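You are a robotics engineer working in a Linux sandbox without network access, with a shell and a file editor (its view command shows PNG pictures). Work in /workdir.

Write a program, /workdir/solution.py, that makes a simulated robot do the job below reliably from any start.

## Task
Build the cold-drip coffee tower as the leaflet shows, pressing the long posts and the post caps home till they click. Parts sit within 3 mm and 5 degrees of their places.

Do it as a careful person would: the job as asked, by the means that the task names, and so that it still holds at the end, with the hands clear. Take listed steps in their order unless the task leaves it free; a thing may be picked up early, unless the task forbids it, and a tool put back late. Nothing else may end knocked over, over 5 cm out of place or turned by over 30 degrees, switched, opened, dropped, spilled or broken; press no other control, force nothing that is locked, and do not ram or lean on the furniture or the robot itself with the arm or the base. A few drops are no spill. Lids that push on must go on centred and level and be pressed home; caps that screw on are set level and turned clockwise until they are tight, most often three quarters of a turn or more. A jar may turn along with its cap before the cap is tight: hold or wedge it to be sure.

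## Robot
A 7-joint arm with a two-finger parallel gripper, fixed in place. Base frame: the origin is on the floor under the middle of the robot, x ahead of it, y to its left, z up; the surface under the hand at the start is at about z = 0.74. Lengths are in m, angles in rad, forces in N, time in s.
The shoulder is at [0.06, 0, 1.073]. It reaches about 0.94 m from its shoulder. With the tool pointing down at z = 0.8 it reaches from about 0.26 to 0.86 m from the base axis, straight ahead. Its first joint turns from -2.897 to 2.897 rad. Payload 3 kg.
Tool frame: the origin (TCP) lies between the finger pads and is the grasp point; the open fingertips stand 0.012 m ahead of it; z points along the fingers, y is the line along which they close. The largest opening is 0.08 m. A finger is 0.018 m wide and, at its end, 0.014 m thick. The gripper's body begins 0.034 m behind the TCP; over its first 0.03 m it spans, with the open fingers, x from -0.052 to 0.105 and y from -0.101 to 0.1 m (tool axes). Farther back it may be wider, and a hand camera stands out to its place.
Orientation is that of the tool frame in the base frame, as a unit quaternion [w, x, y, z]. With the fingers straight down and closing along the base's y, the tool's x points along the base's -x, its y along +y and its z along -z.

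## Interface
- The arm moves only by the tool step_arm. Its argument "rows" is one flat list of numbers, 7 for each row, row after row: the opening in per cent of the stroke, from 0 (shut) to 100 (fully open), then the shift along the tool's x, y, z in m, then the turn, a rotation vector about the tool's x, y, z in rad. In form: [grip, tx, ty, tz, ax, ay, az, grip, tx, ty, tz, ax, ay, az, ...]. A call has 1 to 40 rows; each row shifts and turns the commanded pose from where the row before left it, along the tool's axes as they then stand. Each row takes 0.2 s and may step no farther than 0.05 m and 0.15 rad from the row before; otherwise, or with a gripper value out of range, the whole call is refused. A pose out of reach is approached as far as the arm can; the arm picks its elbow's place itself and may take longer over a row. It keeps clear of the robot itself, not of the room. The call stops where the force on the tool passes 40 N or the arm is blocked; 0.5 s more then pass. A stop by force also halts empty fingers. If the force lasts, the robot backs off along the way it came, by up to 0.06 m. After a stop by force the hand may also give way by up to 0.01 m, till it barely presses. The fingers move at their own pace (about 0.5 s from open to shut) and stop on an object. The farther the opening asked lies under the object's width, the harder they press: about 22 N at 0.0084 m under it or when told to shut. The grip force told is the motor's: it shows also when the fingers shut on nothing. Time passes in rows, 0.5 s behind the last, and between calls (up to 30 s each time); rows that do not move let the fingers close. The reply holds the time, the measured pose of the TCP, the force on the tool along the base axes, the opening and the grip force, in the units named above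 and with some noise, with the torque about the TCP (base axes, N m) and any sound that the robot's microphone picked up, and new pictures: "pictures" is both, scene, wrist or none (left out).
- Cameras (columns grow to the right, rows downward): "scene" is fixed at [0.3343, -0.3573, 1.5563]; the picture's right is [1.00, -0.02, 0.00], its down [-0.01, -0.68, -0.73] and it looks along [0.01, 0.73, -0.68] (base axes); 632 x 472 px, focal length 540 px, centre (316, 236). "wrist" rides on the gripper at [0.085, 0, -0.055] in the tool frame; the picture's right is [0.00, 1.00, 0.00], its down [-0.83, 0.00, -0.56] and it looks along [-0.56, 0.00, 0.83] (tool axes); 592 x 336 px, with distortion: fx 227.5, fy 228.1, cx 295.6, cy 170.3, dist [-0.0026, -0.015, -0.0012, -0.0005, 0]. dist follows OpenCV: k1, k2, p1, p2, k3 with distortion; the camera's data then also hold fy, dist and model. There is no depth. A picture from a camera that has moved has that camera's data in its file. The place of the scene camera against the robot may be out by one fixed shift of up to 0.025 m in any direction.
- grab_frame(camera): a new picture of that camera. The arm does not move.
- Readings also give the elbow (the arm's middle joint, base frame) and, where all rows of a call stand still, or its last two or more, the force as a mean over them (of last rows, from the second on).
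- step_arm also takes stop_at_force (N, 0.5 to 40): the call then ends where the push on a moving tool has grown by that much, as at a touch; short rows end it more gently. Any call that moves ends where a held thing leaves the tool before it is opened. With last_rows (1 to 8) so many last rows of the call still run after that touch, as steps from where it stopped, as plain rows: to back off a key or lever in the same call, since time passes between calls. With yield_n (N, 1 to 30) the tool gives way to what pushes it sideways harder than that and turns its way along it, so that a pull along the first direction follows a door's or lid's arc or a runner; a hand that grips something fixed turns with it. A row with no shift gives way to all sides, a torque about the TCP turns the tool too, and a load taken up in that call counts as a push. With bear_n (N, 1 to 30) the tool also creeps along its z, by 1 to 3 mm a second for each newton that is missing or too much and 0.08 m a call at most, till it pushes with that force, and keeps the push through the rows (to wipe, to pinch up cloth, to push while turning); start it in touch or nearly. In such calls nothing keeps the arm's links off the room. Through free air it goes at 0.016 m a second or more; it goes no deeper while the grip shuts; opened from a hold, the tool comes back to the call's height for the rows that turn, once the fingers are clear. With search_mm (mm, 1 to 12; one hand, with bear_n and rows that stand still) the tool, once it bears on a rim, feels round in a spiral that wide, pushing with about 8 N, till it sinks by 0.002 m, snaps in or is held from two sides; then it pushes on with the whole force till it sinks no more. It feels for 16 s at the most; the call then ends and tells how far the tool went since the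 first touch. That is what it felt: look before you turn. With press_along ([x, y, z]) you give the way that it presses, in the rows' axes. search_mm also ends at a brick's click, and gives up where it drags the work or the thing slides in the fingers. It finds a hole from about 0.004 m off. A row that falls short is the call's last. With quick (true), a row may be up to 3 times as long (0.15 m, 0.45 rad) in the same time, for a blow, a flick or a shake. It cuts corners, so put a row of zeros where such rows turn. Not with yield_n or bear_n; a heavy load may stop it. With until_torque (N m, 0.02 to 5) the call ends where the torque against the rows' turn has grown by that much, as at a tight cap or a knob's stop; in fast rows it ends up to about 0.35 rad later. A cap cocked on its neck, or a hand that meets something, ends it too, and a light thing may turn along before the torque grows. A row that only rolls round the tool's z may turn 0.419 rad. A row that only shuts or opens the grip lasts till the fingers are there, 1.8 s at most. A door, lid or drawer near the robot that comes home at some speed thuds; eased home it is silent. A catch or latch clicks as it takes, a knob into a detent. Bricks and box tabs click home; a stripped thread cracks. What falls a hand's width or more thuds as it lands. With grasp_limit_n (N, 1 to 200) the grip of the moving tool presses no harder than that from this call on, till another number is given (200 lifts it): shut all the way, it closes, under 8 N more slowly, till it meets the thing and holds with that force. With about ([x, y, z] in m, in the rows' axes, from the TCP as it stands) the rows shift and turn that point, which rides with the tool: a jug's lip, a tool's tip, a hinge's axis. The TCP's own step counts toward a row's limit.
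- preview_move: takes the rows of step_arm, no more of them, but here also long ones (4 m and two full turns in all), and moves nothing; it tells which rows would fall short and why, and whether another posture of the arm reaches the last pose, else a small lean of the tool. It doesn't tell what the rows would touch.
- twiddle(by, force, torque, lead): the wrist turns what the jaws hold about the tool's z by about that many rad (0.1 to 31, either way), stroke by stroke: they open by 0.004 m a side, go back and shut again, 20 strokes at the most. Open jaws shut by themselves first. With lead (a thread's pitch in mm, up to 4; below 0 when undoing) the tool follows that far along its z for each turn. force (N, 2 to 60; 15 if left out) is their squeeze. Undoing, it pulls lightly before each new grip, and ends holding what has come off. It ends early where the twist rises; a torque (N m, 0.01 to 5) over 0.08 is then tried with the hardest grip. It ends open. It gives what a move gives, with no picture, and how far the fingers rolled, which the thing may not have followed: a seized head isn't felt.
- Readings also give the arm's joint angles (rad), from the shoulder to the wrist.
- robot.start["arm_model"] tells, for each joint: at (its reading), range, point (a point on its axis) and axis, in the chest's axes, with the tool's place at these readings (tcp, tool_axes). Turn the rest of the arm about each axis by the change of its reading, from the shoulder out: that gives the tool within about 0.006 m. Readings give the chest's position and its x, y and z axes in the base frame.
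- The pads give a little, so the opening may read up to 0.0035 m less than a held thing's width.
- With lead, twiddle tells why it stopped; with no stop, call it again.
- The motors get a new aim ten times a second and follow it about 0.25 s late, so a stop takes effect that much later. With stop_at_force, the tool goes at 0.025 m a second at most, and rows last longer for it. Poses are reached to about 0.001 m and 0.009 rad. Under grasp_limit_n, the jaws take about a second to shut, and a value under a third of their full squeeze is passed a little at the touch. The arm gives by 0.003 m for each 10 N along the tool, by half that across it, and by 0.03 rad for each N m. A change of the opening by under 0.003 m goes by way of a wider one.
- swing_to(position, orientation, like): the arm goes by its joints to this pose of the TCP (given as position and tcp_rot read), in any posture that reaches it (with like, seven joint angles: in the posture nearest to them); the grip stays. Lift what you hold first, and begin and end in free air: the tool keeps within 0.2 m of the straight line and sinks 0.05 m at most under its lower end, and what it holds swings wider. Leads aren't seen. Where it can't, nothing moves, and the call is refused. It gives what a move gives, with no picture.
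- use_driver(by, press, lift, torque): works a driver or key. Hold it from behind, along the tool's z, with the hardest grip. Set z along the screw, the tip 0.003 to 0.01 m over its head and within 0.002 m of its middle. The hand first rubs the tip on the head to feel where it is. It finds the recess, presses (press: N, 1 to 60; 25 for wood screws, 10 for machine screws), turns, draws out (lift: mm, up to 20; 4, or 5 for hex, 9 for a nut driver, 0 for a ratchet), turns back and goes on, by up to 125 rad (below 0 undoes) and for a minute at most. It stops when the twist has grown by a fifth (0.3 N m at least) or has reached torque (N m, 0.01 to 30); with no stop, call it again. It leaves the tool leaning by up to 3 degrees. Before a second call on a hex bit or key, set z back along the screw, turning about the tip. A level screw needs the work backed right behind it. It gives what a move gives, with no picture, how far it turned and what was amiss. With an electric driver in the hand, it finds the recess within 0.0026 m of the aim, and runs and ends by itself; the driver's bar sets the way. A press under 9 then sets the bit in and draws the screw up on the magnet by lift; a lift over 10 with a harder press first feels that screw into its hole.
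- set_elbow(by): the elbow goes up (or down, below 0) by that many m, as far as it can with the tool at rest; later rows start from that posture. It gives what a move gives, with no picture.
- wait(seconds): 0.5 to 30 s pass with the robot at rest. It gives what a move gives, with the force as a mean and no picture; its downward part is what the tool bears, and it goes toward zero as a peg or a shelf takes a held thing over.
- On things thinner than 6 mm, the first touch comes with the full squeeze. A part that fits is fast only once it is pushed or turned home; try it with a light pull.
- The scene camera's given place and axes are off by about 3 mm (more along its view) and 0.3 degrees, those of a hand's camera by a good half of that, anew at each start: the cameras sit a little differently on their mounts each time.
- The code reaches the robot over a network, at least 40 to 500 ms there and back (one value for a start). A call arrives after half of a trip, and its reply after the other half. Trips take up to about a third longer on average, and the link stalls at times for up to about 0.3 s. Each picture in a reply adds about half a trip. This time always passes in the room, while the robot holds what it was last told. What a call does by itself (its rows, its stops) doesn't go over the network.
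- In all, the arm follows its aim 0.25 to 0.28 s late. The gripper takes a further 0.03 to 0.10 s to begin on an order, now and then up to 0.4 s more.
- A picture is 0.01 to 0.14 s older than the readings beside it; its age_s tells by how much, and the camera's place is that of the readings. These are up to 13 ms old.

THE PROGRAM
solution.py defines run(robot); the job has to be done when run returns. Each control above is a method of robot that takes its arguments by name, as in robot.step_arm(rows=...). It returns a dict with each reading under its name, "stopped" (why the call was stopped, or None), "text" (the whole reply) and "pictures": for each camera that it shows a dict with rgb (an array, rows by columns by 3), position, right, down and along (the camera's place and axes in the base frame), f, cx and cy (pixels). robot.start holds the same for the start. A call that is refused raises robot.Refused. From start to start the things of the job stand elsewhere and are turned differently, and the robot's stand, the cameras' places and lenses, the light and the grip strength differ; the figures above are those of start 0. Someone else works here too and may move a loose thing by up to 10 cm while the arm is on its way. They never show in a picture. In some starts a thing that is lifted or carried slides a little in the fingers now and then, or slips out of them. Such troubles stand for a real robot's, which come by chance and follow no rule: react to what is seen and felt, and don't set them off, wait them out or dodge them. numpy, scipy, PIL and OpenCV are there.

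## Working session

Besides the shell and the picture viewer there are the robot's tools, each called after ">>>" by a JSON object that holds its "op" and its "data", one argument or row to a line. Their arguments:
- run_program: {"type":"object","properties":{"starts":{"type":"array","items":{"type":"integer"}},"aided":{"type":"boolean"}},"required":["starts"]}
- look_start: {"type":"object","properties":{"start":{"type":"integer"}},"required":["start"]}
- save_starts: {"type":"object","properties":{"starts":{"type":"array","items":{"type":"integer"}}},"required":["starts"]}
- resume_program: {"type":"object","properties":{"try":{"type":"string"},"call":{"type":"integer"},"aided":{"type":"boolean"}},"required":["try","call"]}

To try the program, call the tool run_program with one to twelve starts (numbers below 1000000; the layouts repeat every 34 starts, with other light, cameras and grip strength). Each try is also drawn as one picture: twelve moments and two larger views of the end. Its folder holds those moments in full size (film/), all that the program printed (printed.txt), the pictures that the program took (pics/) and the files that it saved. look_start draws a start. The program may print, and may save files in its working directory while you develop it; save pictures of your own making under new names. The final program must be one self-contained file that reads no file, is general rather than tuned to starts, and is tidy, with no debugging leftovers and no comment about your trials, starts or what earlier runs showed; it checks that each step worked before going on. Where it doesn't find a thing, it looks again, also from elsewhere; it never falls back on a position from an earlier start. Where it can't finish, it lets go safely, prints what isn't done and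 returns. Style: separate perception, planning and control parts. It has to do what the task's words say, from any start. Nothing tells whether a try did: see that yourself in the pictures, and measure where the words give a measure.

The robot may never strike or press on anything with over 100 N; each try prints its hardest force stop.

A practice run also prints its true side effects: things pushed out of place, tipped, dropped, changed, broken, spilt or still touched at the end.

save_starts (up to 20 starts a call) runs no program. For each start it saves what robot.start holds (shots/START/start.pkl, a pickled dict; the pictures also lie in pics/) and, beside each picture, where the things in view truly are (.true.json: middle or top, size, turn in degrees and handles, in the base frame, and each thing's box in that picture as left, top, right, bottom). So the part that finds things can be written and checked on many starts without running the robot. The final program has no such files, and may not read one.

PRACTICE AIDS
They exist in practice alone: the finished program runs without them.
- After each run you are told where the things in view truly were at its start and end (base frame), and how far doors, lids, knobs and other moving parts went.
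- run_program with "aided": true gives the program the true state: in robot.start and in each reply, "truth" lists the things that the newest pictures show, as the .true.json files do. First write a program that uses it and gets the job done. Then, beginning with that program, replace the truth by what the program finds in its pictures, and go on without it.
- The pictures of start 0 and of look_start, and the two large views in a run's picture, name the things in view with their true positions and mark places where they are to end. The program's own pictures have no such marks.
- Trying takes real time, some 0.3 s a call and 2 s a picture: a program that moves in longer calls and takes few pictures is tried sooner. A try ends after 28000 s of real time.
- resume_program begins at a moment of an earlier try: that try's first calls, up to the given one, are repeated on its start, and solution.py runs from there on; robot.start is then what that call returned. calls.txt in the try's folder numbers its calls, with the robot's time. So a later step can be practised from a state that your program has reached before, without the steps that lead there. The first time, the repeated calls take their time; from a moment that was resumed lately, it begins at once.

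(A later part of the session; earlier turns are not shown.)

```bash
    if way.part.kind is LONG_POST:
        return flat(tower[0].pose.p - way.goal.p)
    return -2 * way.put.side * RING_GRIP * hover.R[:, 1]


def next_probe(misses):
    """Where an opening most likely is (along, across), given the offsets at which a part caught on its rim."""
    grid = np.dstack(np.meshgrid(*[np.arange(-16, 17) * 0.5 * MM] * 2))
    chance = np.exp(-0.5 * ((grid / [3 * MM, 2 * MM]) ** 2).sum(2))
    for miss in misses:
        chance *= 1 - 0.9 * np.exp(-(np.linalg.norm(grid - miss, axis=2) / (1.3 * MM)) ** 4)
    return grid.reshape(-1, 2)[np.argmax(ndimage.gaussian_filter(chance, 1.5))]


''')

# control
f='src/g_arm.py'
sub(f,'        self.heard = []\n','        self.clicks = 0     # joints heard to click home, less those heard to come loose\n')
sub(f,"                self.heard += line[6:].replace(',', ' ').split()","                self.clicks += line.count('snap') - line.count('pop')")
between(f,'    def send(','        began, self.aim','''    def rows(self, poses):
        rows = []
        for last, pose in zip([self.aim] + poses, poses):
            step = last.inverse() @ pose
            rows += [100 * self.jaws / STROKE, *step.p, *turn_of(step.R)]
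        return [float(number) for number in rows]

    def can_follow(self, poses):
        """Whether the arm's joints would let the tool go through the poses."""
        picked = np.unique(np.linspace(0, len(poses) - 1, 38).round().astype(int))
        try:
            return 'row' not in self.robot.preview_move(rows=self.rows([poses[i] for i in picked])).get('would fall short', '')
        except self.robot.Refused:
            return False

    def send(self, poses, **options):
        """One call with a row for each pose. Tells whether it ended at a touch that was asked for."""
        self.note(self.robot.step_arm(rows=self.rows(poses), **options))
''')

# perception
f='src/e_find.py'
sub(f,"middles = [other.pose(UP * other.kind.height / 2) - view.camera.p for other in [part, *others]]","middles = [other.middle - view.camera.p for other in [part, *others]]")
sub(f,'''def overlaps(part, others):''','''def locate_freely(views, part, others, spread, tilt, reaches):
    """Shifts and tilts a part every way until it matches the views. Returns it in its new pose, and the fit."""
    half = Pose(UP * part.kind.height / 2)

    def pose(x):
        return (part.pose @ half).nudged(x) @ half.inverse()

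    def placing(view):
        return lambda x: view.camera.inverse() @ pose(x)

    fit = fit_edges([(view, part.kind.lathes, placing(view), screens_for(view, part, others)) for view in views],
                    [spread] * 3 + [tilt, tilt, 0.05 if part.kind is SHELF else 1e-6], reaches)
    return Part(part.kind, pose(fit.x)), fit


def overlaps(part, others):''')
between(f,'class Bench:',None,'''def find_astray(views, kind, known, hints):
    """A part of that kind in any pose, or None. hints are poses that it may well have."""
    best, support = None, 0.6
    for pose in hints:
        part = Part(kind, pose)
        part, fit = locate_freely(best_views(views, part, 4), part, known, 3 * MM, 0.04, (8, 6, 4, 3, 2, 1.5))
        if fit.count > 40 and fit.support > support:
            best, support = part, fit.support
    return best


class Bench:
    """What is known to be on the table: the loose parts, the tower from its base up, and other things."""

    def __init__(self):
        self.loose, self.tower = [], []
        self.rack, self.slots = None, list(RACK_SLOTS)
        self.clutter = np.zeros((0, 4))
        self.spots = []     # places that are known to be on the table
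        self.shunned = []   # poses of the tool at which something went wrong

    @property
    def parts(self):
        return self.tower + self.loose

    def missing(self):
        return [kind for kind in KINDS for _ in range(kind.count - sum(part.kind is kind for part in self.parts))]

    def add(self, part):
        self.loose.append(part)
        self.slots = list(dict.fromkeys(self.slots + [part.slot] * bool(part.slot)))

    def remove(self, part):
        self.loose.remove(part)
        self.slots = [slot for slot in self.slots if slot != part.slot]

    def move_tower(self, motion):
        for part in self.tower:
            part.pose = motion @ part.pose

    def take_in(self, chart):
        """Adds the missing parts that stand in the chart, on the table or in the rack."""
        if len(self.slots) > 1 and not any(part.slot for part in self.loose):
            rack = identify_rack(chart, self.slots, self.parts)
            if rack:
                self.rack, self.loose = rack, self.loose + racked(rack, self.slots)
        self.loose += identify(chart, [kind for kind in self.missing() if not kind.raised], self.parts)

    def take_in_astray(self, views):
        """Adds the missing parts that the views show in any other pose, be it in their place in the tower."""
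        for kind in self.missing():
            places = [seat for step in steps_left(self.tower)[:1] if step.kind is kind for seat in seats(step, self.tower)]
            empty = [slot for slot in RACK_SLOTS if slot[0] is kind and all(part.slot != slot for part in self.loose)]
            homes = racked(self.rack, empty) if self.rack else []
            part = find_astray(views, kind, self.parts, places + [home.pose for home in homes])
            if part and any(sits_at(part, seat) for seat in places):
                self.tower.append(Part(kind, standing(part.pose.p, part.pose.yaw)))
            elif part:
                self.add(next((home for home in homes if sits_at(part, home.pose)), part))

    def check(self, views, place):
        """Forgets the parts near a place that the views show to be gone. Of the tower, only the uncovered ones count."""
        uncovered = [part for part in self.tower[1:] if not any(
            other.pose.p[2] > part.pose.p[2] + 5 * MM and norm(flat(other.pose.p - part.pose.p)) < other.kind.radius
            for other in self.tower)]
        for part in self.loose + uncovered:
            if norm(flat(part.middle - place)) < 0.2:
                motion, fit = locate(best_views(views, part, 4), [part], self.parts, swivel=0.03 * (part.kind is SHELF))
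                if part in uncovered:
                    if fit.count > 40 and fit.support < 0.35:
                        self.tower.remove(part)
                elif fit.support > 0.5:
                    part.pose = motion @ part.pose
                elif fit.count > 20:
                    self.loose.remove(part)

    def follow_tower(self, views):
        """Finds the tower again, wherever it has been pushed, by its topmost disc. Tells whether it did."""
        disc = [part for part in self.tower if part.kind in (BASE, SHELF)][-1]
        motions = [Pose()]
        for point, _ in Chart(views, disc.pose.p, 0.25, disc.pose.p[2]).guesses(disc.kind, 2):
            yaw = socket_yaw(views, Part(disc.kind, standing(point)))
            motions += [standing(point, yaw + turn * DEG) @ disc.pose.inverse() for turn in (0, 120, 240)]
        best, support = None, 0.45
        for motion in motions:
            parts = [Part(part.kind, motion @ part.pose) for part in self.tower]
            further, fit = locate(best_views(views, parts[0], 3), parts, swivel=0.04)
            if fit.support > support:
                best, support = further @ motion, fit.support + 0.02
        if best:
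            self.move_tower(best)
        return best is not None
''')
sub(f,'''    def __init__(self, views, middle, half):
        self.views = views
''','''    def __init__(self, views, middle, half, ground=TABLE):
        self.views, self.ground = views, ground
''')
sub(f,"0 * x + TABLE + height * MM","0 * x + self.ground + height * MM")
sub(f,"[column * self.CELL, row * self.CELL, TABLE]","[column * self.CELL, row * self.CELL, self.ground]")
sub('src/c_kit.py','@dataclass(eq=False)\nclass Part','@dataclass(eq=False)\nclass Part')
E
cat > src/h_job.py <<'E'


# ============================================================== the job

LOOK_HEIGHT = 15 * MM
CLOSE_REACHES = (12, 8, 5, 3, 2, 1.5)
TOUCH, NUDGE = 3.5, 8
CLICK_FORCES, REFIT_FORCES = (14, 22, 30), (3.5, 8, 3.5, 14, 3.5, 22)
PROBES = (1, 4, 6, 8)   # how often a part is tried in its seat after each new look at it
SETBACKS = 14


class Builder:
    def __init__(self, robot):
        self.arm, self.bench = Arm(robot), Bench()
        self.scene = View(robot.start['pictures']['scene'])
        self.correction = np.zeros(6)   # of the hand camera's place
        self.held = None                # the part in the fingers, its pose in the tool's axes
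        self.way = None                 # the transfer for which it was taken
        self.changed = True             # whether parts have come to new places since the last look ahead

    # ---------------------------------------------------------- getting about

    def load(self):
        balls = fingers(self.arm.jaws if self.held is None else self.arm.opening)
        return balls if self.held is None else np.vstack([balls, carried(self.held.kind, self.held.pose)])

    def raised(self, pose, margin):
        """The pose, as much higher as it takes for the arm and its load to be clear of everything."""
        balls = np.vstack([robot_balls(pose), placed(self.load(), pose)])
        return pose.shifted(rise_needed(balls, obstacles(self.bench), margin) * UP)

    def route_to(self, goal):
        return route(self.arm.aim, goal, obstacles(self.bench), self.load())

    def travel(self, goal):
        """Goes up, across and down to the goal, feeling its way on the last stretch."""
        poses = self.route_to(goal)
        if poses is None:
            raise Trouble('the arm has no clear way')
        self.arm.move(poses[0], *poses[:-1])
        if self.arm.feel(goal.p - self.arm.aim.p, 5, stride=0.005):
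            raise Trouble('the hand met something on its way down')

    def choose(self, ways):
        """The first of the transfers that the arm can make from here, or None."""
        for way in ways:
            if max(abs(way.take.pitch), abs(way.put.pitch)) < 25 * DEG:
                return way
            approach = self.route_to(way.path[0])
            if approach and self.arm.can_follow(approach + way.path):
                return way
        return None

    # ---------------------------------------------------------- looking

    def view(self, *poses):
        view = View(self.arm.picture(*poses), self.arm.tool, self.arm.opening)
        view.camera = view.given.nudged(self.correction)
        return view

    def views_from(self, poses):
        """A view from each pose, or from over it, with the empty hand. Poses that it cannot get to are left out."""
        views = []
        for pose in poses:
            way = self.route_to(self.raised(within_reach(pose), 0.04))
            if way:
                self.arm.move(way[0])
                self.arm.jaws = 4 * MM
                views.append(self.view(*way))
        return views

    def find_base(self):
        """Roughly where the base is: from the scene camera, or else by looking round."""
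        guesses = Chart([self.scene], SHOULDER, 0.9).guesses(BASE, 1)
        ahead = azimuth(self.arm.tool.p)
        for turn in (0, -70, 70):
            if not guesses:
                views = self.views_from(survey_poses(polar(0.55, ahead + turn * DEG, TABLE))[0])
                guesses = Chart(views, SHOULDER, 0.9).guesses(BASE, 1)
        if not guesses:
            raise Trouble('the tower base is nowhere to be seen')
        return guesses[0][0]

    def survey(self):
        """Looks over the whole table, calibrates the hand camera on the base, and finds the parts."""
        middle = self.find_base()
        near, between_rows, far = survey_poses(middle)
        views = self.views_from(near + between_rows)
        twins = self.views_from([pose.nudged([0, shift, 0, 0, 0, 0]) for pose in far for shift in (-0.015, 0.015)])
        views += twins[::2]
        seen = views
        for _ in range(3):
            middle = next((point for point, _ in Chart(seen, middle, 0.25).guesses(BASE, 1)), middle)
            seen = self.views_from(poses_round(middle, 0.24))
            base = Part(BASE, standing(middle))
            base.pose = standing(middle, socket_yaw(seen, base))
            self.correction, base.pose, fit = calibrate(seen + best_views(views, base, 4), base)
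            if fit.support > 0.6:
                break
        else:
            raise Trouble('the tower base could not be measured')
        for view in views + twins + seen:
            view.camera = view.given.nudged(self.correction)
        self.bench.tower = [base]
        self.bench.take_in(Chart(views + seen, middle, 0.7))
        self.bench.clutter = clutter_in(zip(twins[::2], twins[1::2]), self.bench.parts)
        self.search(views + seen)
        self.bench.clutter = clutter_in(zip(twins[::2], twins[1::2]), self.bench.parts)
        self.bench.spots = [flat(part.pose.p) + TABLE * UP for part in self.bench.parts]

    def search(self, views=()):
        """Looks over the whole table, from two sides if need be, for whatever is missing."""
        middle, views = self.bench.tower[0].pose.p, list(views)
        for turned in (np.pi, 0.0):
            if self.bench.missing():
                views += self.views_from([pose for row in survey_poses(middle, turned) for pose in row])
                self.bench.take_in(Chart(views, middle, 0.7))

    def review(self, place):
        """Looks round a place where something went wrong, and finds the parts that are no longer where they were."""
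        bench = self.bench
        views = self.views_from(poses_round(place, 0.26))
        if norm(flat(place - bench.tower[0].pose.p)) < 0.15 and not bench.follow_tower(views):
            views += self.views_from(poses_round(bench.tower[0].pose.p, 0.4))
            if not bench.follow_tower(views):
                raise Trouble('the tower is nowhere to be seen')
        bench.check(views, place)
        bench.take_in(Chart(views, place, 0.25))
        bench.take_in_astray(views)
        self.search()
        self.changed = True

    def measure_tower(self, view):
        """Follows the tower if the view shows it to have slid a little."""
        held = [Part(self.held.kind, view.tool @ self.held.pose)] if self.held else []
        motion, fit = locate([view], self.bench.tower, self.bench.loose + held, 2 * MM, 0.02, CLOSE_REACHES[1:])
        if fit.count > 60:
            if fit.support < 0.4:
                raise Trouble('the tower is not where it was')
            self.bench.move_tower(motion)

    def measure_grasp(self, *poses):
        view = self.view(*poses)
        self.held.pose = locate_in_hand(view, self.held.kind, self.held.pose)
        return view

    # ---------------------------------------------------------- handling

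    def take(self, way):
        """Looks at the part once more from just over it, grips it and lifts it."""
        part, kind, arm = way.part, way.part.kind, self.arm
        tool = way.take.on(kind, part.pose)
        over = (columns_of([part])[:, 2].max() + LOOK_HEIGHT + way.take.depth - tool.p[2]) * UP
        arm.jaws = kind.width * MM + 2 * JAW_GAP
        self.travel(tool.shifted(over))
        turns = kind is SHELF or not part.upright
        motion, fit = locate([self.view()], [part], self.bench.parts, 4 * MM, 0.03 * turns, CLOSE_REACHES)
        if fit.support < 0.45:
            raise Trouble(f'the {kind.name} is not where it was')
        part.pose = motion @ part.pose
        way.take.yaw += motion.yaw
        tool = way.take.on(kind, part.pose)
        arm.correct(tool.shifted(over))
        if arm.feel(-over, TOUCH, stride=0.005):
            raise Trouble(f'the fingers met something over the {kind.name}')
        arm.settle_at(tool, 1.0 * MM)
        arm.set_jaws(0)
        if abs(arm.opening - (kind.width - 0.8) * MM) > 2.5 * MM:
            arm.set_jaws(kind.width * MM + 2 * JAW_GAP)
            raise Trouble(f'the fingers did not get hold of the {kind.name}')
        self.held, self.way = Part(kind, arm.tool.inverse() @ part.pose), way
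        self.bench.remove(part)
        self.measure_grasp(*(arm.aim.shifted(rise * MM * UP) for rise in (4, 10, 18, 30)))

    def holding_at(self, goal, grip):
        """The tool's pose, near that grip, at which the held part is at the goal."""
        grasp, R = self.held.pose, hand_down(grip.yaw, grip.pitch)
        R = swing_between(R @ grasp.axis, goal.axis) @ R
        if self.held.kind is SHELF and self.way.part.upright:
            R = rotation(UP * wrap(goal.yaw - Pose(R=R @ grasp.R).yaw, 120 * DEG)) @ R
        return Pose(goal.p - R @ grasp.p, R)

    def lower_into(self, goal, grip, entry, beyond, probes, misses):
        """Lowers the held part to the goal, and tells whether it got there.

        Where it catches on a rim, the place is added to misses, and the part is lifted and tried a little to the side.
        """
        arm, axes = self.arm, np.array([heading(grip.yaw), heading(grip.yaw + np.pi / 2)])

        def offset():
            return (arm.tool @ self.held.pose).p - goal.p

        for _ in range(probes):
            arm.settle_at(self.holding_at(goal, grip).shifted((entry + 3 * MM) * UP + next_probe(misses) @ axes), 0.6 * MM)
            for force, stride in ((TOUCH, 2 * MM), (NUDGE, 1 * MM)):
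                arm.feel(-(offset()[2] + beyond) * UP, force, stride)
                if offset()[2] < 1.6 * MM:
                    return True
            misses.append(axes @ offset())
            arm.move(arm.aim.shifted((entry + 5 * MM - offset()[2]) * UP), stride=0.005, rest=2)
        return False

    def let_go(self):
        """Opens the fingers and draws them up off the part. Returns the part where it was left."""
        part, arm = Part(self.held.kind, self.arm.tool @ self.held.pose), self.arm
        self.held = None
        arm.set_jaws(part.kind.width * MM + 2 * RELEASE_GAP)
        rise = columns_of([part])[:, 2].max() + 0.025 - arm.aim.p[2]
        higher = np.clip(headroom(arm.aim), rise, rise + 0.035)
        arm.move(arm.aim.shifted(rise * UP), arm.aim.shifted(higher * UP), stride=0.01)
        return part

    def set_down(self, goal, grip, slot=None):
        """Puts the held part on the table, or back in its slot of the rack."""
        entry = self.held.kind.entry * MM if slot else 0.0
        self.travel(self.holding_at(goal, grip).shifted((entry + HOVER) * UP))
        self.measure_grasp()
        if not slot:
            self.arm.correct(self.holding_at(goal, grip).shifted(HOVER * UP))
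            self.arm.feel(-(HOVER + 4 * MM) * UP, TOUCH)
        elif not self.lower_into(goal, grip, entry, 4 * MM, sum(PROBES), []):
            raise Trouble(f'the {self.held.kind.name} does not go back into the rack')
        part = self.let_go()
        self.bench.add(Part(part.kind, goal if slot else Pose(flat(part.pose.p) + goal.p[2] * UP, goal.R), slot))

    def press(self, part, forces, clicks):
        """Presses on a part of the tower with the shut fingers, with each force in turn, until that many joints have clicked."""
        arm, tool = self.arm, pressing_pose(part, self.bench)
        if tool is not None:
            arm.jaws = 0
            self.travel(tool.shifted(8 * MM * UP))
            arm.settle_at(tool.shifted(5 * MM * UP), 1.0 * MM)
            for force in forces:
                if arm.clicks < clicks:
                    arm.feel((tool.p[2] - arm.tool.p[2] - 14 * MM) * UP, force, stride=0.001)
            arm.move(tool.shifted(20 * MM * UP), stride=0.01)

    # ---------------------------------------------------------- the steps

    def line_up(self, step, way):
        """Measures the held part and the tower in one view, and brings the part over its seat. Returns that and the grip."""
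        arm, over = self.arm, ((step.kind.entry - step.drop) * MM + HOVER) * UP
        hover = self.holding_at(way.goal, way.put).shifted(over)
        self.travel(self.raised(within_reach(hover.shifted(backdrop_shift(way, hover, self.bench.tower))), 0.02))
        self.measure_tower(self.measure_grasp())
        seat = min(seats(step, self.bench.tower), key=lambda pose: norm(pose.p - way.goal.p))
        grip = replace(way.put, yaw=way.put.yaw + seat.yaw - way.goal.yaw)
        hover = self.holding_at(seat.shifted(step.drop * MM * UP), grip).shifted(over)
        down = max(arm.tool.p[2] - hover.p[2], 0) * UP
        arm.correct(hover.shifted(down))
        if arm.feel(-down, TOUCH, stride=0.005):
            raise Trouble(f'the {step.kind.name} met something on its way down')
        return seat, grip

    def fit(self, step, way):
        """Puts the held part into its seat, and looks whether it is there."""
        misses, entry = [], (step.kind.entry - step.drop) * MM
        for probes in PROBES:
            grasp = self.held.pose
            seat, grip = self.line_up(step, way)
            misses *= norm(grasp.p - self.held.pose.p) < 1.5 * MM
            if self.lower_into(seat.shifted(step.drop * MM * UP), grip, entry, 0.0 if step.drop else 4 * MM, probes, misses):
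                break
        else:
            raise Trouble(f'the {step.kind.name} does not go in')
        part = Part(step.kind, standing(seat.p, self.let_go().pose.yaw))
        view = self.view()
        motion, fit = locate([view], [part], self.bench.parts, 1.5 * MM, 0.01 * (step.kind is SHELF))
        if fit.count > 20 and (fit.support < 0.5 or norm(motion(seat.p) - seat.p) > 3 * MM):
            raise Trouble(f'the {step.kind.name} does not sit right')
        self.bench.tower.append(part)
        self.measure_tower(view)
        part.pose = locate([view], [part], self.bench.parts, 1.5 * MM, 0.01 * (step.kind is SHELF))[0] @ part.pose

    def clicks_due(self):
        return sum(step.clicks for step in LEAFLET) - sum(step.clicks for step in steps_left(self.bench.tower))

    def secure(self):
        """Presses on the pillars in turn, as long as a joint that should be home was last heard to be loose."""
        for force in REFIT_FORCES:
            for part in pillar_tops(self.bench.tower):
                if self.arm.clicks < self.clicks_due():
                    self.press(part, [force], self.clicks_due())

    def move_aside(self, part):
        """Takes a part to a clear place. Tells whether the hand could."""
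        way = self.choose(ways_aside(part, self.bench))
        if way:
            self.take(way)
            self.set_down(way.goal, way.put)
            if not (part.upright and way.goal.lean < UPRIGHT):
                self.review(self.bench.loose[-1].middle)
        return way is not None

    def make_way(self, kind):
        """Moves a part of this kind to where the hand can bring it from, or else a part that stands near it."""
        wanted = [part for part in self.bench.loose if part.kind is kind]
        if not wanted:
            raise Trouble(f'the {kind.name} is nowhere to be seen')
        near = sorted(self.bench.loose, key=lambda part: min(norm(part.middle - other.middle) for other in wanted))
        if not any(self.move_aside(part) for part in near[:len(wanted) + 2]):
            raise Trouble(f'the hand cannot get at the {kind.name}')

    def advance(self, step):
        """Does the step, or what has to be done before it."""
        if self.changed:
            for part in stranded(self.bench):
                self.move_aside(part)
            self.changed = False
        way = self.choose(ways_to_fit(step, self.bench))
        if way is None:
            return self.make_way(step.kind)
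        self.take(way)
        self.arm.clicks = min(self.arm.clicks, self.clicks_due())
        clicks = self.arm.clicks + 1
        self.fit(step, way)
        if step.clicks and self.arm.clicks < clicks:
            self.press(self.bench.tower[-1], CLICK_FORCES, clicks)
        if step.clicks and not any(other is step for other in steps_left(self.bench.tower)):
            self.secure()

    def free_hand(self):
        """Puts back what is held, and lifts the hand clear."""
        arm = self.arm
        if self.held and arm.opening < (self.held.kind.width - 5) * MM:
            self.held = None
        if arm.feel(self.raised(arm.aim, HOVER).p - arm.aim.p, 12, stride=0.005) and self.held:
            self.let_go()
        if self.held:
            try:
                self.set_down(self.way.part.pose, self.way.take, self.way.part.slot)
            except Trouble as trouble:
                if self.held and not isinstance(trouble, Dropped):
                    arm.feel((TABLE + 0.016 - arm.tool.p[2]) * UP, TOUCH, stride=0.005)
                    self.let_go()
                self.held = None

    def withdraw(self):
        """Takes the hand up and away from the tower."""
        angle = azimuth(self.bench.tower[0].pose.p) + 40 * DEG if self.bench.tower else azimuth(self.arm.tool.p)
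        self.views_from([Pose(polar(0.35, angle, TABLE + 0.45), hand_down(angle))])

    def build(self):
        """Works through the leaflet. After a setback it looks at what has changed and goes on from there."""
        self.survey()
        place, setbacks = None, 0
        for _ in range(len(LEAFLET) + 2 * SETBACKS):
            try:
                if place is not None:
                    self.free_hand()
                    self.review(place)
                    place = None
                for step in steps_left(self.bench.tower)[:1]:
                    self.advance(step)
                if not steps_left(self.bench.tower):
                    return self.secure()
            except Trouble as trouble:
                print(f'Setback: {trouble}.')
                place, setbacks = self.arm.tool.p if place is None else place, setbacks + 1
                self.bench.shunned.append(self.arm.tool)
                if setbacks == SETBACKS:
                    break

    def report(self):
        left = [step.kind.name for step in steps_left(self.bench.tower)]
        if left:
            print(f'Not done: these parts are not in the tower: {", ".join(left)}.')
        if self.arm.clicks < self.clicks_due():
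            print('Not done: a post or a cap was not heard to click home.')
        elif not left:
            print('The tower is built.')


def run(robot):
    builder = Builder(robot)
    for stage in (builder.build, builder.free_hand, builder.withdraw):
        try:
            stage()
        except (Trouble, robot.Refused) as trouble:
            print(f'Stopped: {trouble}.')
    builder.report()
E
cat > dev/debug.py <<'E'


# ---- development logging
import pickle as _pk, sys as _sys, time as _time, traceback as _tb, functools as _ft
np.set_printoptions(precision=1, suppress=True, linewidth=200)
_S = dict(n=0, calls=0, depth=0, b=None, log=None)
def _log(*a): print(*a, file=_S['log'])
def _wrap(owner, name, after):
    get = (lambda: owner[name]) if isinstance(owner, dict) else (lambda: getattr(owner, name))
    f = get()
    def g(*a, **k):
        r = f(*a, **k); after(r, *a, **k); return r
    owner.__setitem__(name, g) if isinstance(owner, dict) else setattr(owner, name, g)
def _before(owner, name, before):
    f = getattr(owner, name)
    def g(*a, **k):
        before(*a, **k); return f(*a, **k)
    setattr(owner, name, g)
def _mm(p): return (p - [0, 0, TABLE]) * 1e3
def _desc(p): return '%s %s lean %.0f to %.0f%s' % (p.kind.name, _mm(p.pose.p), p.pose.lean / DEG, np.arctan2(p.pose.axis[1], p.pose.axis[0]) / DEG, ' slot' * bool(p.slot))
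def _state(b):
    P = lambda p: (p.kind.name, p.pose.p, p.pose.R, p.slot and p.slot[1:])
    return dict(tower=[P(p) for p in b.bench.tower], loose=[P(p) for p in b.bench.loose], held=b.held and P(b.held), clutter=b.bench.clutter, corr=b.correction,
                rack=b.bench.rack and (b.bench.rack.p, b.bench.rack.R), spots=b.bench.spots, slots=[(k.name, u, v) for k, u, v in b.bench.slots], clicks=b.arm.clicks)
def _view(v, b, *a):
    p = dict(b.arm.reply['pictures']['wrist']); p['png'] = cv2.imencode('.png', p.pop('rgb'))[1]
    v.n = _S['n']; _S['n'] += 1
    _pk.dump(dict(p, tcp=b.arm.tool.p, R=b.arm.tool.R, w=b.arm.opening, state=_state(b), call=_S['calls'], truth=b.arm.reply.get('truth')), open(f'v{v.n:03d}.pkl', 'wb'))
_wrap(Builder, 'view', _view)
_note = Arm.note
def _n(self, reply):
    _note(self, reply); _S['calls'] += 1
    for l in reply['text'].splitlines():
        if l.startswith('heard:'): _log('      HEARD', l[6:], 'net', self.clicks, 'call', _S['calls'] - 1, 'F', self.force, 'z %.1f' % ((self.tool.p[2] - TABLE) * 1e3))
    if reply['stopped'] and 'as was asked' not in reply['text'] or 'out of reach' in reply['text']: _log('      STOP call', _S['calls'] - 1, [l for l in reply['text'].splitlines() if l.split(':')[0] not in ('t', 'tcp_rot', 'torque', 'elbow', 'chest position', 'chest axes')])
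Arm.note = _n
def _loc(r, views, parts, *a, **k):
    if len(views) == 1: _log(f'    v{getattr(views[0], "n", -1)} locate', parts[0].kind.name if len(parts) == 1 else f'tower{len(parts)}', r[1].x * 1e3, 'sup %.2f n %d' % (r[1].support, r[1].count))
_wrap(globals(), 'locate', _loc)
_wrap(globals(), 'fit_in_hand', lambda r, v, kind, g, sp, *a: _log(f'    v{v.n} inhand', 'firm' if sp[2] < .001 else 'slid', r[1].x * 1e3, 'foot', (r[0].p - g.p) * 1e3, 'sup %.2f n %d w %.1f' % (r[1].support, r[1].count, v.opening * 1e3)))
_wrap(globals(), 'find_astray', lambda r, views, kind, *a: _log('  ASTRAY', kind.name, 'views', [v.n for v in views], '->', r and _desc(r)))
def _corr(r, arm, pose, share=1.0): _S.setdefault('res', []).append('%.1f/%.0f' % (norm((pose.p - arm.tool.p) * [1, 1, .5]) * 1e3, norm(turn_of(pose.R @ arm.tool.R.T)) * 1e3))
_wrap(Arm, 'correct', _corr)
_wrap(Arm, 'settle_at', lambda *a: _log('    settle', *_S.pop('res', [])))
def _can(r, arm, poses): _log('    preview', r); _S['calls'] += 1
_wrap(Arm, 'can_follow', _can)
_wrap(globals(), 'calibrate', lambda r, *a: _log('calibrate', r[0] * 1e3, 'base', r[1].p * 1e3, 'sup %.2f' % r[2].support))
def _feel(r, arm, shift, force, *a, **k):
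    b = _S['b']
    if r or (b.held and shift[2] < 0 and force != 5) or force > 5:
        _log('    feel %.0f mm %.1f N' % (shift[2] * 1e3, force), 'touch' if r else 'free', 'F', arm.force, 'w %.1f' % (arm.opening * 1e3), *(('foot', _mm((arm.tool @ b.held.pose).p)) if b.held else ('tip', _mm(arm.tool([0, 0, FINGERTIP])))))
_wrap(Arm, 'feel', _feel)
def _t(b, way):
    a, c = way.take.on(way.part.kind, way.part.pose), way.put.on(way.part.kind, way.goal)
    _log(f'TAKE {way.part.kind.name} call {_S["calls"] - 1} t {b.arm.reply["t"]:.0f} at', _mm(way.part.pose.p), 'lean %.0f pitch %.0f->%.0f turn %.0f->%.0f side %d cost %.1f goal' % (way.part.pose.lean / DEG, way.take.pitch / DEG, way.put.pitch / DEG, attitude(a)[0] / DEG, attitude(c)[0] / DEG, way.take.side, way.cost), _mm(way.goal.p), 'lean %.0f' % (way.goal.lean / DEG))
_before(Builder, 'take', _t)
_wrap(Bench, 'take_in', lambda r, bench, chart, *a, **k: _log('  take_in', len(chart.views), 'views; missing', [k.name for k in bench.missing()]))
_wrap(Bench, 'check', lambda r, bench, views, place: _log('  CHECK views', [v.n for v in views], 'at', _mm(place), 'missing', [k.name for k in bench.missing()]))
_wrap(Bench, 'follow_tower', lambda r, bench, views: _log('  follow_tower', r, _mm(bench.tower[0].pose.p)))
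_wrap(Bench, 'add', lambda r, bench, part: _log('  ADD', _desc(part)))
_ti = Trouble.__init__
def _tinit(self, *a):
    _ti(self, *a); _log('  TROUBLE', a, 'call', _S['calls'] - 1)
Trouble.__init__ = _tinit
_before(Builder, 'press', lambda b, part, forces, clicks: _log('  PRESS', part.kind.name, _mm(part.pose(UP * part.kind.height)), forces))
_wrap(Builder, '__init__', lambda r, b, robot: _S.update(b=b))
_run = run
def run(robot):
    _S['log'] = open('log.txt', 'w', buffering=1); t = _time.process_time()
    try: _run(robot)
    except Exception: _log(_tb.format_exc()); print('EXCEPTION')
    finally:
        b = _S['b']; _pk.dump(_state(b), open('state_end.pkl', 'wb')); _log('END cpu %.0f s, t %.0f, calls %d, tower %d, clicks %d' % (_time.process_time() - t, b.arm.reply['t'], _S['calls'], len(b.bench.tower), b.arm.clicks))
E
cat > dev/ev.sh <<'E'
#!/bin/bash
for d in /workdir/runs/$1*; do echo -n "$(basename $d): "; awk '/^TAKE/{printf " |%s", substr($2,1,2) substr($3,1,2); if ($0 !~ /pitch -?0->-?0 /) {s=$0; sub(/.*pitch /,"",s); sub(/ .*/,"",s); printf "(%s)", s}} /HEARD/{printf " %s", toupper($2)} /PRESS/{printf " p"} /8.0 N touch.*foot/{printf " x"} /TROUBLE/{s=$0; sub(/.*\(.the /,"",s); sub(/.,\).*/,"",s); printf " <%s>", s} /Error/{printf " ERROR %s", $0} /^END/{printf " %s", $0}' $d/log.txt; echo; done
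E
chmod +x dev/ev.sh
python - <<'E'
s=open('/workdir/dev/plan.py').read()
s=s.replace("w=plan_step(st,B)","w=next(ways_to_fit(st,B),None)").replace("w2=best_transfer(have[0],free_spots(have[0],B),B)","w2=next(ways_aside(have[0],B),None)")
open('/workdir/dev/plan.py','w').write(s)
E
dev/mk.sh; python dev/plan.py 0 5 7 8 15 25 31
```

```text
built
0 r0.56 glae:0/22 fund:0/19 flad:20/7 6s
5 r0.66 lont:10/2 lont:20/4 glae:NONE(r0.86,d0.23,stage 20) fund:0/18 flad:10/4 vale:10/6 7s
7 r0.53 glae:0/22 fund:0/18 flad:-34/14 8s
8 r0.66 glae:0/22 fund:0/18 posp:27/25 flad:20/7 6s
15 r0.46 glae:0/22 fund:NONE(r0.62,d0.18,stage -20) shod:10/5 posp:-34/40 9s
25 r0.58 glae:0/23 fund:NONE(r0.74,d0.18,stage -9) shot:10/3 posp:20/22 flad:10/4 7s
31 r0.58 glae:0/22 fund:0/19 gror:34/20 shot:-10/5 flad:20/7 8s
```

>>> {"op": "run_program", "data": {
  "starts": [39,49,59,65,42,41,46,47]
}}

```text
start 39: the program ran to its end; ended at 1216 s after 469 calls; force stops 0; side effects: none; picture: runs/027_start39/film.png
truly, at the start (base frame, m): tower base middle [0.557, 0.428, 0.751], turned -39.0 degrees; short post middle [0.706, 0.292, 0.822], turned -35.0 degrees; short post middle [0.751, 0.26, 0.822], turned -35.0 degrees; short post middle [0.797, 0.227, 0.822], turned -35.0 degrees; round shelf middle [0.42, 0.612, 0.746], turned 34.0 degrees; round shelf middle [0.154, 0.688, 0.746], turned 85.0 degrees; glass carafe middle [0.785, 0.46, 0.792], turned 123.0 degrees; funnel lid middle [0.349, 0.408, 0.75], turned -39.0 degrees; grounds cylinder middle [0.59, 0.194, 0.777], turned -42.0 degrees; filter disc middle [0.288, 0.551, 0.769], turned -43.0 degrees; shower lid middle [0.235, 0.479, 0.749], turned -22.0 degrees; water flask middle [0.673, 0.072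, 0.792], turned -27.0 degrees; flask lid middle [0.349, 0.762, 0.75], turned 58.0 degrees; valve needle middle [0.84, 0.197, 0.807], turned -35.0 degrees; long post middle [0.753, 0.327, 0.839], turned -35.0 degrees; post cap middle [0.527, 0.165, 0.751], turned -48.0 degrees
truly, at the end (base frame, m): tower base middle [0.557, 0.428, 0.751], turned -39.0 degrees; short post middle [0.599, 0.48, 0.989], turned 10.0 degrees; short post middle [0.581, 0.367, 0.989], turned 12.0 degrees; short post middle [0.492, 0.438, 0.989], turned 13.0 degrees; round shelf middle [0.557, 0.428, 0.918], turned -39.0 degrees; round shelf middle [0.558, 0.428, 1.035], turned 81.0 degrees; glass carafe middle [0.557, 0.427, 0.809], turned 134.0 degrees; grounds cylinder middle [0.556, 0.427, 0.944], turned -11.0 degrees; filter disc middle [0.555, 0.428, 0.943], turned -72.0 degrees; shower lid middle [0.556, 0.428, 0.984], turned -62.0 degrees; water flask middle [0.558, 0.427, 1.078], turned 5.0 degrees; flask lid middle [0.559, 0.428, 1.132], turned 29.0 degrees; valve needle middle [0.559, 0.428, 1.098], turned -9.0 degrees; long post middle [0.599, 0.479, 0.844], turned 11.0 degrees; post cap middle [0.581, 0.367, 1.052], turned -55.0 degrees; long post middle [0.581, 0.366, 0.844], turned 21.0 degrees
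The tower is built.

start 49: the program ran to its end; ended at 1258 s after 579 calls; force stops 0; side effects: none; picture: runs/027_start49/film.png
truly, at the start (base frame, m): tower base middle [0.31, 0.385, 0.751], turned -53.0 degrees; short post middle [0.549, 0.356, 0.822], turned -66.0 degrees; short post middle [0.572, 0.305, 0.822], turned -66.0 degrees; short post middle [0.595, 0.254, 0.822], turned -66.0 degrees; round shelf middle [0.223, 0.59, 0.746], turned -45.0 degrees; round shelf middle [-0.066, 0.633, 0.746], turned 45.0 degrees; glass carafe middle [0.356, 0.165, 0.792], turned -34.0 degrees; funnel lid middle [0.463, 0.476, 0.75], turned 67.0 degrees; grounds cylinder middle [0.408, 0.266, 0.777], turned -128.0 degrees; filter disc middle [0.112, 0.358, 0.769], turned -70.0 degrees; shower lid middle [0.207, 0.287, 0.749], turned -127.0 degrees; water flask middle [0.534, 0.089, 0.792], turned 17.0 degrees; flask lid middle [0.059, 0.741, 0.75], turned 9.0 degrees; valve needle middle [0.617, 0.206, 0.807], turned -66.0 degrees; long post middle [0.607, 0.363, 0.839], turned -66.0 degrees; post cap middle [0.485, 0.374, 0.751], turned 22.0 degrees
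truly, at the end (base frame, m): tower base middle [0.31, 0.385, 0.751], turned -52.0 degrees; short post middle [0.362, 0.425, 0.989], turned -113.0 degrees; short post middle [0.248, 0.409, 0.989], turned -102.0 degrees; short post middle [0.318, 0.32, 0.989], turned -83.0 degrees; round shelf middle [0.31, 0.384, 0.918], turned -53.0 degrees; round shelf middle [0.309, 0.384, 1.035], turned 68.0 degrees; glass carafe middle [0.308, 0.384, 0.809], turned -36.0 degrees; grounds cylinder middle [0.311, 0.384, 0.944], turned -160.0 degrees; filter disc middle [0.308, 0.384, 0.943], turned -62.0 degrees; water flask middle [0.309, 0.385, 1.078], turned 61.0 degrees; flask lid middle [0.308, 0.384, 1.132], turned -23.0 degrees; valve needle middle [0.308, 0.385, 1.098], turned -32.0 degrees; long post middle [0.362, 0.425, 0.844], turned -102.0 degrees; post cap middle [0.248, 0.409, 1.052], turned 95.0 degrees; long post middle [0.249, 0.41, 0.844], turned -102.0 degrees; post cap middle [0.318, 0.32, 1.052], turned -67.0 degrees
The tower is built.

start 59: the program ran to its end; ended at 2553 s after 999 calls; force stops 0; side effects: none; picture: runs/027_start59/film.png
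truly, at the start (base frame, m): tower base middle [0.482, 0.396, 0.751], turned 133.0 degrees; short post middle [0.602, 0.314, 0.822], turned -41.0 degrees; short post middle [0.644, 0.277, 0.822], turned -41.0 degrees; short post middle [0.686, 0.24, 0.822], turned -41.0 degrees; round shelf middle [0.275, 0.584, 0.746], turned -40.0 degrees; round shelf middle [0.073, 0.755, 0.746], turned 72.0 degrees; glass carafe middle [0.702, 0.474, 0.792], turned 162.0 degrees; funnel lid middle [0.533, 0.573, 0.75], turned 147.0 degrees; grounds cylinder middle [0.5, 0.179, 0.777], turned 128.0 degrees; filter disc middle [0.327, 0.314, 0.769], turned 122.0 degrees; shower lid middle [0.122, 0.5, 0.749], turned -65.0 degrees; water flask middle [0.686, -0.021, 0.792], turned -47.0 degrees; flask lid middle [0.322, 0.749, 0.75], turned -151.0 degrees; valve needle middle [0.726, 0.205, 0.807], turned -41.0 degrees; long post middle [0.652, 0.344, 0.839], turned -41.0 degrees; post cap middle [0.561, 0.265, 0.751], turned 2.0 degrees
truly, at the end (base frame, m): tower base middle [0.482, 0.396, 0.751], turned 133.0 degrees; short post middle [0.466, 0.46, 0.989], turned -96.0 degrees; short post middle [0.546, 0.378, 0.989], turned -155.0 degrees; short post middle [0.686, 0.215, 0.822], turned -50.0 degrees; round shelf middle [0.482, 0.395, 0.918], turned -107.0 degrees; round shelf middle [0.073, 0.755, 0.746], turned 72.0 degrees; glass carafe middle [0.482, 0.396, 0.809], turned 106.0 degrees; funnel lid middle [0.481, 0.396, 0.864], turned -167.0 degrees; grounds cylinder middle [0.482, 0.395, 0.944], turned 131.0 degrees; filter disc middle [0.483, 0.395, 0.943], turned 103.0 degrees; shower lid middle [0.483, 0.395, 0.984], turned -96.0 degrees; flask lid middle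 [0.322, 0.749, 0.75], turned -151.0 degrees; valve needle middle [0.726, 0.205, 0.807], turned -41.0 degrees; long post middle [0.546, 0.377, 0.844], turned 3.0 degrees; post cap middle [0.561, 0.265, 0.751], turned 2.0 degrees; long post middle [0.467, 0.46, 0.844], turned 53.0 degrees
Setback: the part slipped out of the fingers.
Setback: the short post is nowhere to be seen.
Setback: the short post is nowhere to be seen.
Setback: the short post is nowhere to be seen.
Setback: the short post is nowhere to be seen.
Setback: the short post is nowhere to be seen.
Setback: the short post is nowhere to be seen.
Setback: the short post is nowhere to be seen.
Setback: the short post is nowhere to be seen.
Setback: the short post is nowhere to be seen.
Setback: the short post is nowhere to be seen.
Setback: the short post is nowhere to be seen.
Setback: the short post is nowhere to be seen.
Setback: the short post is nowhere to be seen.
Not done: these parts are not in the tower: short post, round shelf, post cap, post cap, post cap, water flask, flask lid, valve needle.

start 65: the program ran to its end; ended at 1072 s after 459 calls; force stops 0; side effects: none; picture: runs/027_start65/film.png
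truly, at the start (base frame, m): tower base middle [0.519, 0.359, 0.751], turned -46.0 degrees; short post middle [0.61, 0.264, 0.822], turned -41.0 degrees; short post middle [0.652, 0.228, 0.822], turned -41.0 degrees; short post middle [0.694, 0.191, 0.822], turned -41.0 degrees; round shelf middle [0.364, 0.59, 0.746], turned -45.0 degrees; round shelf middle [0.111, 0.676, 0.746], turned -89.0 degrees; glass carafe middle [0.418, 0.239, 0.792], turned 29.0 degrees; funnel lid middle [0.297, 0.422, 0.75], turned 136.0 degrees; grounds cylinder middle [0.912, 0.215, 0.777], turned 21.0 degrees; filter disc middle [0.244, 0.47, 0.769], turned -42.0 degrees; shower lid middle [0.152, 0.414, 0.749], turned 141.0 degrees; water flask middle [0.646, 0.02, 0.792], turned -126.0 degrees; flask lid middle [0.286, 0.811, 0.75], turned -167.0 degrees; valve needle middle [0.734, 0.156, 0.807], turned -41.0 degrees; long post middle [0.66, 0.295, 0.839], turned -41.0 degrees; post cap middle [0.297, 0.296, 0.751], turned -108.0 degrees
truly, at the end (base frame, m): tower base middle [0.519, 0.359, 0.751], turned -46.0 degrees; short post middle [0.566, 0.404, 0.989], turned 65.0 degrees; short post middle [0.534, 0.295, 0.989], turned -126.0 degrees; short post middle [0.455, 0.377, 0.989], turned -14.0 degrees; round shelf middle [0.519, 0.358, 0.918], turned -46.0 degrees; round shelf middle [0.518, 0.359, 1.035], turned -46.0 degrees; glass carafe middle [0.519, 0.358, 0.809], turned 163.0 degrees; grounds cylinder middle [0.519, 0.357, 0.944], turned 25.0 degrees; filter disc middle [0.519, 0.357, 0.943], turned -77.0 degrees; shower lid middle [0.518, 0.357, 0.984], turned 105.0 degrees; water flask middle [0.519, 0.358, 1.078], turned -91.0 degrees; flask lid middle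 [0.52, 0.358, 1.132], turned 155.0 degrees; valve needle middle [0.521, 0.358, 1.098], turned -16.0 degrees; long post middle [0.566, 0.404, 0.844], turned 3.0 degrees; post cap middle [0.455, 0.377, 1.052], turned -123.0 degrees; long post middle [0.534, 0.294, 0.844], turned 3.0 degrees
The tower is built.

start 42: the program ran to its end; ended at 1301 s after 437 calls; force stops 0; side effects: none; picture: runs/027_start42/film.png
truly, at the start (base frame, m): tower base middle [0.522, 0.465, 0.751], turned 143.0 degrees; short post middle [0.672, 0.331, 0.822], turned -76.0 degrees; short post middle [0.685, 0.276, 0.822], turned -76.0 degrees; short post middle [0.699, 0.222, 0.822], turned -76.0 degrees; round shelf middle [0.384, 0.655, 0.746], turned 135.0 degrees; round shelf middle [0.109, 0.756, 0.746], turned 30.0 degrees; glass carafe middle [0.555, 0.155, 0.792], turned 60.0 degrees; funnel lid middle [0.32, 0.441, 0.75], turned 48.0 degrees; grounds cylinder middle [0.655, 0.051, 0.777], turned 28.0 degrees; filter disc middle [0.369, 0.337, 0.769], turned -177.0 degrees; shower lid middle [0.203, 0.577, 0.749], turned -32.0 degrees; water flask middle [0.831, 0.025, 0.792], turned 16.0 degrees; flask lid middle [0.3, 0.801, 0.75], turned -7.0 degrees; valve needle middle [0.711, 0.17, 0.807], turned -76.0 degrees; long post middle [0.731, 0.327, 0.839], turned -76.0 degrees; post cap middle [0.592, 0.359, 0.751], turned 35.0 degrees
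truly, at the end (base frame, m): tower base middle [0.522, 0.465, 0.751], turned 143.0 degrees; short post middle [0.672, 0.331, 0.822], turned -76.0 degrees; short post middle [0.685, 0.276, 0.822], turned -76.0 degrees; round shelf middle [0.384, 0.655, 0.746], turned 135.0 degrees; round shelf middle [0.109, 0.756, 0.746], turned 30.0 degrees; glass carafe middle [0.555, 0.155, 0.792], turned 60.0 degrees; funnel lid middle [0.32, 0.441, 0.75], turned 48.0 degrees; filter disc middle [0.369, 0.337, 0.769], turned -177.0 degrees; shower lid middle [0.203, 0.577, 0.749], turned -32.0 degrees; water flask middle [0.831, 0.025, 0.792], turned 16.0 degrees; flask lid middle [0.3, 0.801, 0.75], turned -7.0 degrees; long post middle [0.588, 0.456, 0.844], turned -118.0 degrees; post cap middle [0.592, 0.359, 0.751], turned 35.0 degrees; long post middle [0.405, 0.534, 0.75], turned 101.0 degrees; post cap middle [0.265, 0.608, 0.751], turned -67.0 degrees; long post middle [0.497, 0.525, 0.844], turned -77.0 degrees
Setback: the part slipped out of the fingers.
Setback: the long post is nowhere to be seen.
Setback: the long post is nowhere to be seen.
Setback: the long post is nowhere to be seen.
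Setback: the long post is nowhere to be seen.
Setback: the long post is nowhere to be seen.
Setback: the long post is nowhere to be seen.
Setback: the arm was stopped (out of reach).
Setback: the long post is nowhere to be seen.
Setback: the long post is nowhere to be seen.
Setback: the long post is nowhere to be seen.
Setback: the long post is nowhere to be seen.
Setback: the long post is nowhere to be seen.
Setback: the long post is nowhere to be seen.
Not done: these parts are not in the tower: long post, glass carafe, funnel lid, round shelf, grounds cylinder, filter disc, shower lid, short post, short post, short post, round shelf, post cap, post cap, post cap, water flask, flask lid, valve needle.

start 41: the program ran to its end; ended at 1068 s after 467 calls; force stops 0; side effects: none; picture: runs/027_start41/film.png
truly, at the start (base frame, m): tower base middle [0.589, 0.076, 0.751], turned -15.0 degrees; short post middle [0.745, -0.034, 0.822], turned -95.0 degrees; short post middle [0.741, -0.09, 0.822], turned -95.0 degrees; short post middle [0.736, -0.145, 0.822], turned -95.0 degrees; round shelf middle [0.662, 0.316, 0.746], turned -97.0 degrees; round shelf middle [0.579, 0.538, 0.746], turned 102.0 degrees; glass carafe middle [0.465, -0.171, 0.792], turned 93.0 degrees; funnel lid middle [0.435, 0.219, 0.75], turned -83.0 degrees; grounds cylinder middle [0.643, -0.219, 0.777], turned 161.0 degrees; filter disc middle [0.523, 0.346, 0.769], turned -171.0 degrees; shower lid middle [0.441, 0.377, 0.749], turned 53.0 degrees; water flask middle [0.522, -0.315, 0.792], turned -105.0 degrees; flask lid middle [0.743, 0.546, 0.75], turned -146.0 degrees; valve needle middle [0.731, -0.198, 0.807], turned -95.0 degrees; long post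 middle [0.8, -0.056, 0.839], turned -95.0 degrees; post cap middle [0.482, -0.062, 0.751], turned 108.0 degrees
truly, at the end (base frame, m): tower base middle [0.589, 0.076, 0.751], turned -15.0 degrees; short post middle [0.635, 0.029, 0.989], turned -15.0 degrees; short post middle [0.606, 0.139, 0.989], turned 15.0 degrees; short post middle [0.525, 0.058, 0.989], turned -15.0 degrees; round shelf middle [0.589, 0.075, 0.918], turned 105.0 degrees; round shelf middle [0.588, 0.076, 1.035], turned 105.0 degrees; glass carafe middle [0.589, 0.076, 0.809], turned -173.0 degrees; grounds cylinder middle [0.59, 0.075, 0.944], turned 137.0 degrees; filter disc middle [0.59, 0.075, 0.943], turned 145.0 degrees; shower lid middle [0.588, 0.075, 0.984], turned 58.0 degrees; water flask middle [0.589, 0.076, 1.078], turned -69.0 degrees; flask lid middle [0.589, 0.075, 1.132], turned 7.0 degrees; valve needle middle [0.589, 0.076, 1.098], turned -74.0 degrees; long post middle [0.635, 0.029, 0.844], turned -155.0 degrees; post cap middle [0.635, 0.029, 1.052], turned 83.0 degrees; long post middle [0.606, 0.14, 0.844], turned 175.0 degrees
The tower is built.

start 46: the program ran to its end; ended at 1453 s after 467 calls; force stops 0; side effects: none; picture: runs/027_start46/film.png
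truly, at the start (base frame, m): tower base middle [0.332, 0.403, 0.751], turned -45.0 degrees; short post middle [0.482, 0.316, 0.822], turned -44.0 degrees; short post middle [0.522, 0.277, 0.822], turned -44.0 degrees; short post middle [0.563, 0.238, 0.822], turned -44.0 degrees; round shelf middle [0.23, 0.573, 0.746], turned -40.0 degrees; round shelf middle [-0.028, 0.686, 0.746], turned -71.0 degrees; glass carafe middle [0.428, 0.202, 0.792], turned -110.0 degrees; funnel lid middle [0.179, 0.366, 0.75], turned 68.0 degrees; grounds cylinder middle [0.733, 0.343, 0.777], turned -63.0 degrees; filter disc middle [0.067, 0.813, 0.769], turned 154.0 degrees; shower lid middle [0.06, 0.543, 0.749], turned -45.0 degrees; water flask middle [0.573, 0.093, 0.792], turned -151.0 degrees; flask lid middle [0.173, 0.711, 0.75], turned 127.0 degrees; valve needle middle [0.601, 0.201, 0.807], turned -44.0 degrees; long post middle [0.534, 0.344, 0.839], turned -44.0 degrees; post cap middle [0.42, 0.483, 0.751], turned 130.0 degrees
truly, at the end (base frame, m): tower base middle [0.332, 0.403, 0.751], turned -45.0 degrees; short post middle [0.379, 0.45, 0.989], turned -105.0 degrees; short post middle [0.269, 0.42, 0.989], turned 45.0 degrees; short post middle [0.35, 0.339, 0.988], turned 75.0 degrees; round shelf middle [0.333, 0.403, 0.918], turned -45.0 degrees; round shelf middle [0.333, 0.403, 1.035], turned -45.0 degrees; glass carafe middle [0.332, 0.402, 0.809], turned -94.0 degrees; funnel lid middle [0.332, 0.402, 0.864], turned -167.0 degrees; grounds cylinder middle [0.333, 0.402, 0.944], turned -17.0 degrees; filter disc middle [0.333, 0.401, 0.943], turned 119.0 degrees; shower lid middle [0.333, 0.403, 0.984], turned -89.0 degrees; water flask middle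 [0.573, 0.093, 0.792], turned -151.0 degrees; flask lid middle [0.173, 0.711, 0.75], turned 127.0 degrees; valve needle middle [0.601, 0.201, 0.807], turned -44.0 degrees; long post middle [0.379, 0.45, 0.844], turned 25.0 degrees; long post middle [0.269, 0.42, 0.844], turned 25.0 degrees
Setback: the arm was stopped (out of reach).
Setback: the arm was stopped (stopped in row 18: the arm was blocked (forearm on something outside); the commanded pose is now the measured one).
Setback: the arm was stopped (stopped in row 40: the arm was blocked (forearm on something outside); the commanded pose is now the measured one).
Setback: the arm was stopped (stopped in row 36: the arm was blocked (forearm on something outside); the commanded pose is now the measured one).
Setback: the arm was stopped (stopped in row 34: the arm was blocked (forearm on something outside); the commanded pose is now the measured one).
Setback: the arm was stopped (stopped in row 35: the arm was blocked (forearm on something outside); the commanded pose is now the measured one).
Setback: the arm was stopped (stopped in row 40: the arm was blocked (forearm on something outside); the commanded pose is now the measured one).
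Setback: the arm was stopped (stopped in row 34: the arm was blocked (forearm on something outside); the commanded pose is now the measured one).
Setback: the arm was stopped (stopped in row 35: the arm was blocked (forearm on something outside); the commanded pose is now the measured one).
Setback: the arm was stopped (stopped in row 40: the arm was blocked (forearm on something outside); the commanded pose is now the measured one).
Setback: the arm was stopped (stopped in row 36: the arm was blocked (forearm on something outside); the commanded pose is now the measured one).
Setback: the arm was stopped (stopped in row 36: the arm was blocked (forearm on something outside); the commanded pose is now the measured one).
Setback: the arm was stopped (stopped in row 36: the arm was blocked (forearm on something outside); the commanded pose is now the measured one).
Setback: the arm was stopped (stopped in row 35: the arm was blocked (forearm on something outside); the commanded pose is now the measured one).
Not done: these parts are not in the tower: post cap, post cap, water flask, flask lid, valve needle.
Not done: a post or a cap was not heard to click home.

start 47: the program ran to its end; ended at 2242 s after 824 calls; force stops 0; side effects: none; picture: runs/027_start47/film.png
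truly, at the start (base frame, m): tower base middle [0.461, -0.455, 0.751], turned -63.0 degrees; short post middle [0.31, -0.622, 0.822], turned -134.0 degrees; short post middle [0.271, -0.662, 0.822], turned -134.0 degrees; short post middle [0.232, -0.703, 0.822], turned -134.0 degrees; round shelf middle [0.591, -0.293, 0.746], turned -135.0 degrees; round shelf middle [0.702, -0.052, 0.746], turned -48.0 degrees; glass carafe middle [0.235, -0.504, 0.792], turned 168.0 degrees; funnel lid middle [0.257, -0.358, 0.75], turned -17.0 degrees; grounds cylinder middle [0.154, -0.41, 0.777], turned 140.0 degrees; filter disc middle [0.315, -0.221, 0.769], turned -152.0 degrees; shower lid middle [0.526, -0.163, 0.749], turned 118.0 degrees; water flask middle [0.074, -0.66, 0.792], turned -175.0 degrees; flask lid middle [0.822, -0.139, 0.75], turned -165.0 degrees; valve needle middle [0.195, -0.741, 0.807], turned -134.0 degrees; long post middle [0.338, -0.674, 0.839], turned -134.0 degrees; post cap middle [0.35, -0.325, 0.751], turned 56.0 degrees
truly, at the end (base frame, m): tower base middle [0.461, -0.455, 0.751], turned -63.0 degrees; short post middle [0.31, -0.622, 0.822], turned -134.0 degrees; short post middle [0.271, -0.662, 0.822], turned -134.0 degrees; short post middle [0.232, -0.703, 0.822], turned -134.0 degrees; round shelf middle [0.591, -0.293, 0.746], turned -135.0 degrees; round shelf middle [0.702, -0.052, 0.746], turned -48.0 degrees; glass carafe middle [0.235, -0.504, 0.792], turned 168.0 degrees; funnel lid middle [0.257, -0.358, 0.75], turned -17.0 degrees; grounds cylinder middle [0.154, -0.41, 0.777], turned 140.0 degrees; filter disc middle [0.315, -0.221, 0.769], turned -152.0 degrees; shower lid middle [0.526, -0.163, 0.749],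 turned 118.0 degrees; water flask middle [0.074, -0.66, 0.792], turned -175.0 degrees; flask lid middle [0.822, -0.139, 0.75], turned -165.0 degrees; long post middle [0.458, -0.521, 0.844], turned -83.0 degrees; post cap middle [0.35, -0.325, 0.751], turned 56.0 degrees; long post middle [0.343, -0.526, 0.75], turned -180.0 degrees
Setback: the part slipped out of the fingers.
Setback: the long post is nowhere to be seen.
Setback: the long post is nowhere to be seen.
Setback: the long post is nowhere to be seen.
Setback: the long post is nowhere to be seen.
Setback: the long post is nowhere to be seen.
Setback: the long post is nowhere to be seen.
Setback: the long post is nowhere to be seen.
Setback: the long post is nowhere to be seen.
Setback: the long post is nowhere to be seen.
Setback: the long post is nowhere to be seen.
Setback: the long post is nowhere to be seen.
Setback: the long post is nowhere to be seen.
Setback: the long post is nowhere to be seen.
Not done: these parts are not in the tower: long post, glass carafe, funnel lid, round shelf, grounds cylinder, filter disc, shower lid, short post, short post, short post, round shelf, post cap, post cap, post cap, water flask, flask lid, valve needle.
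```

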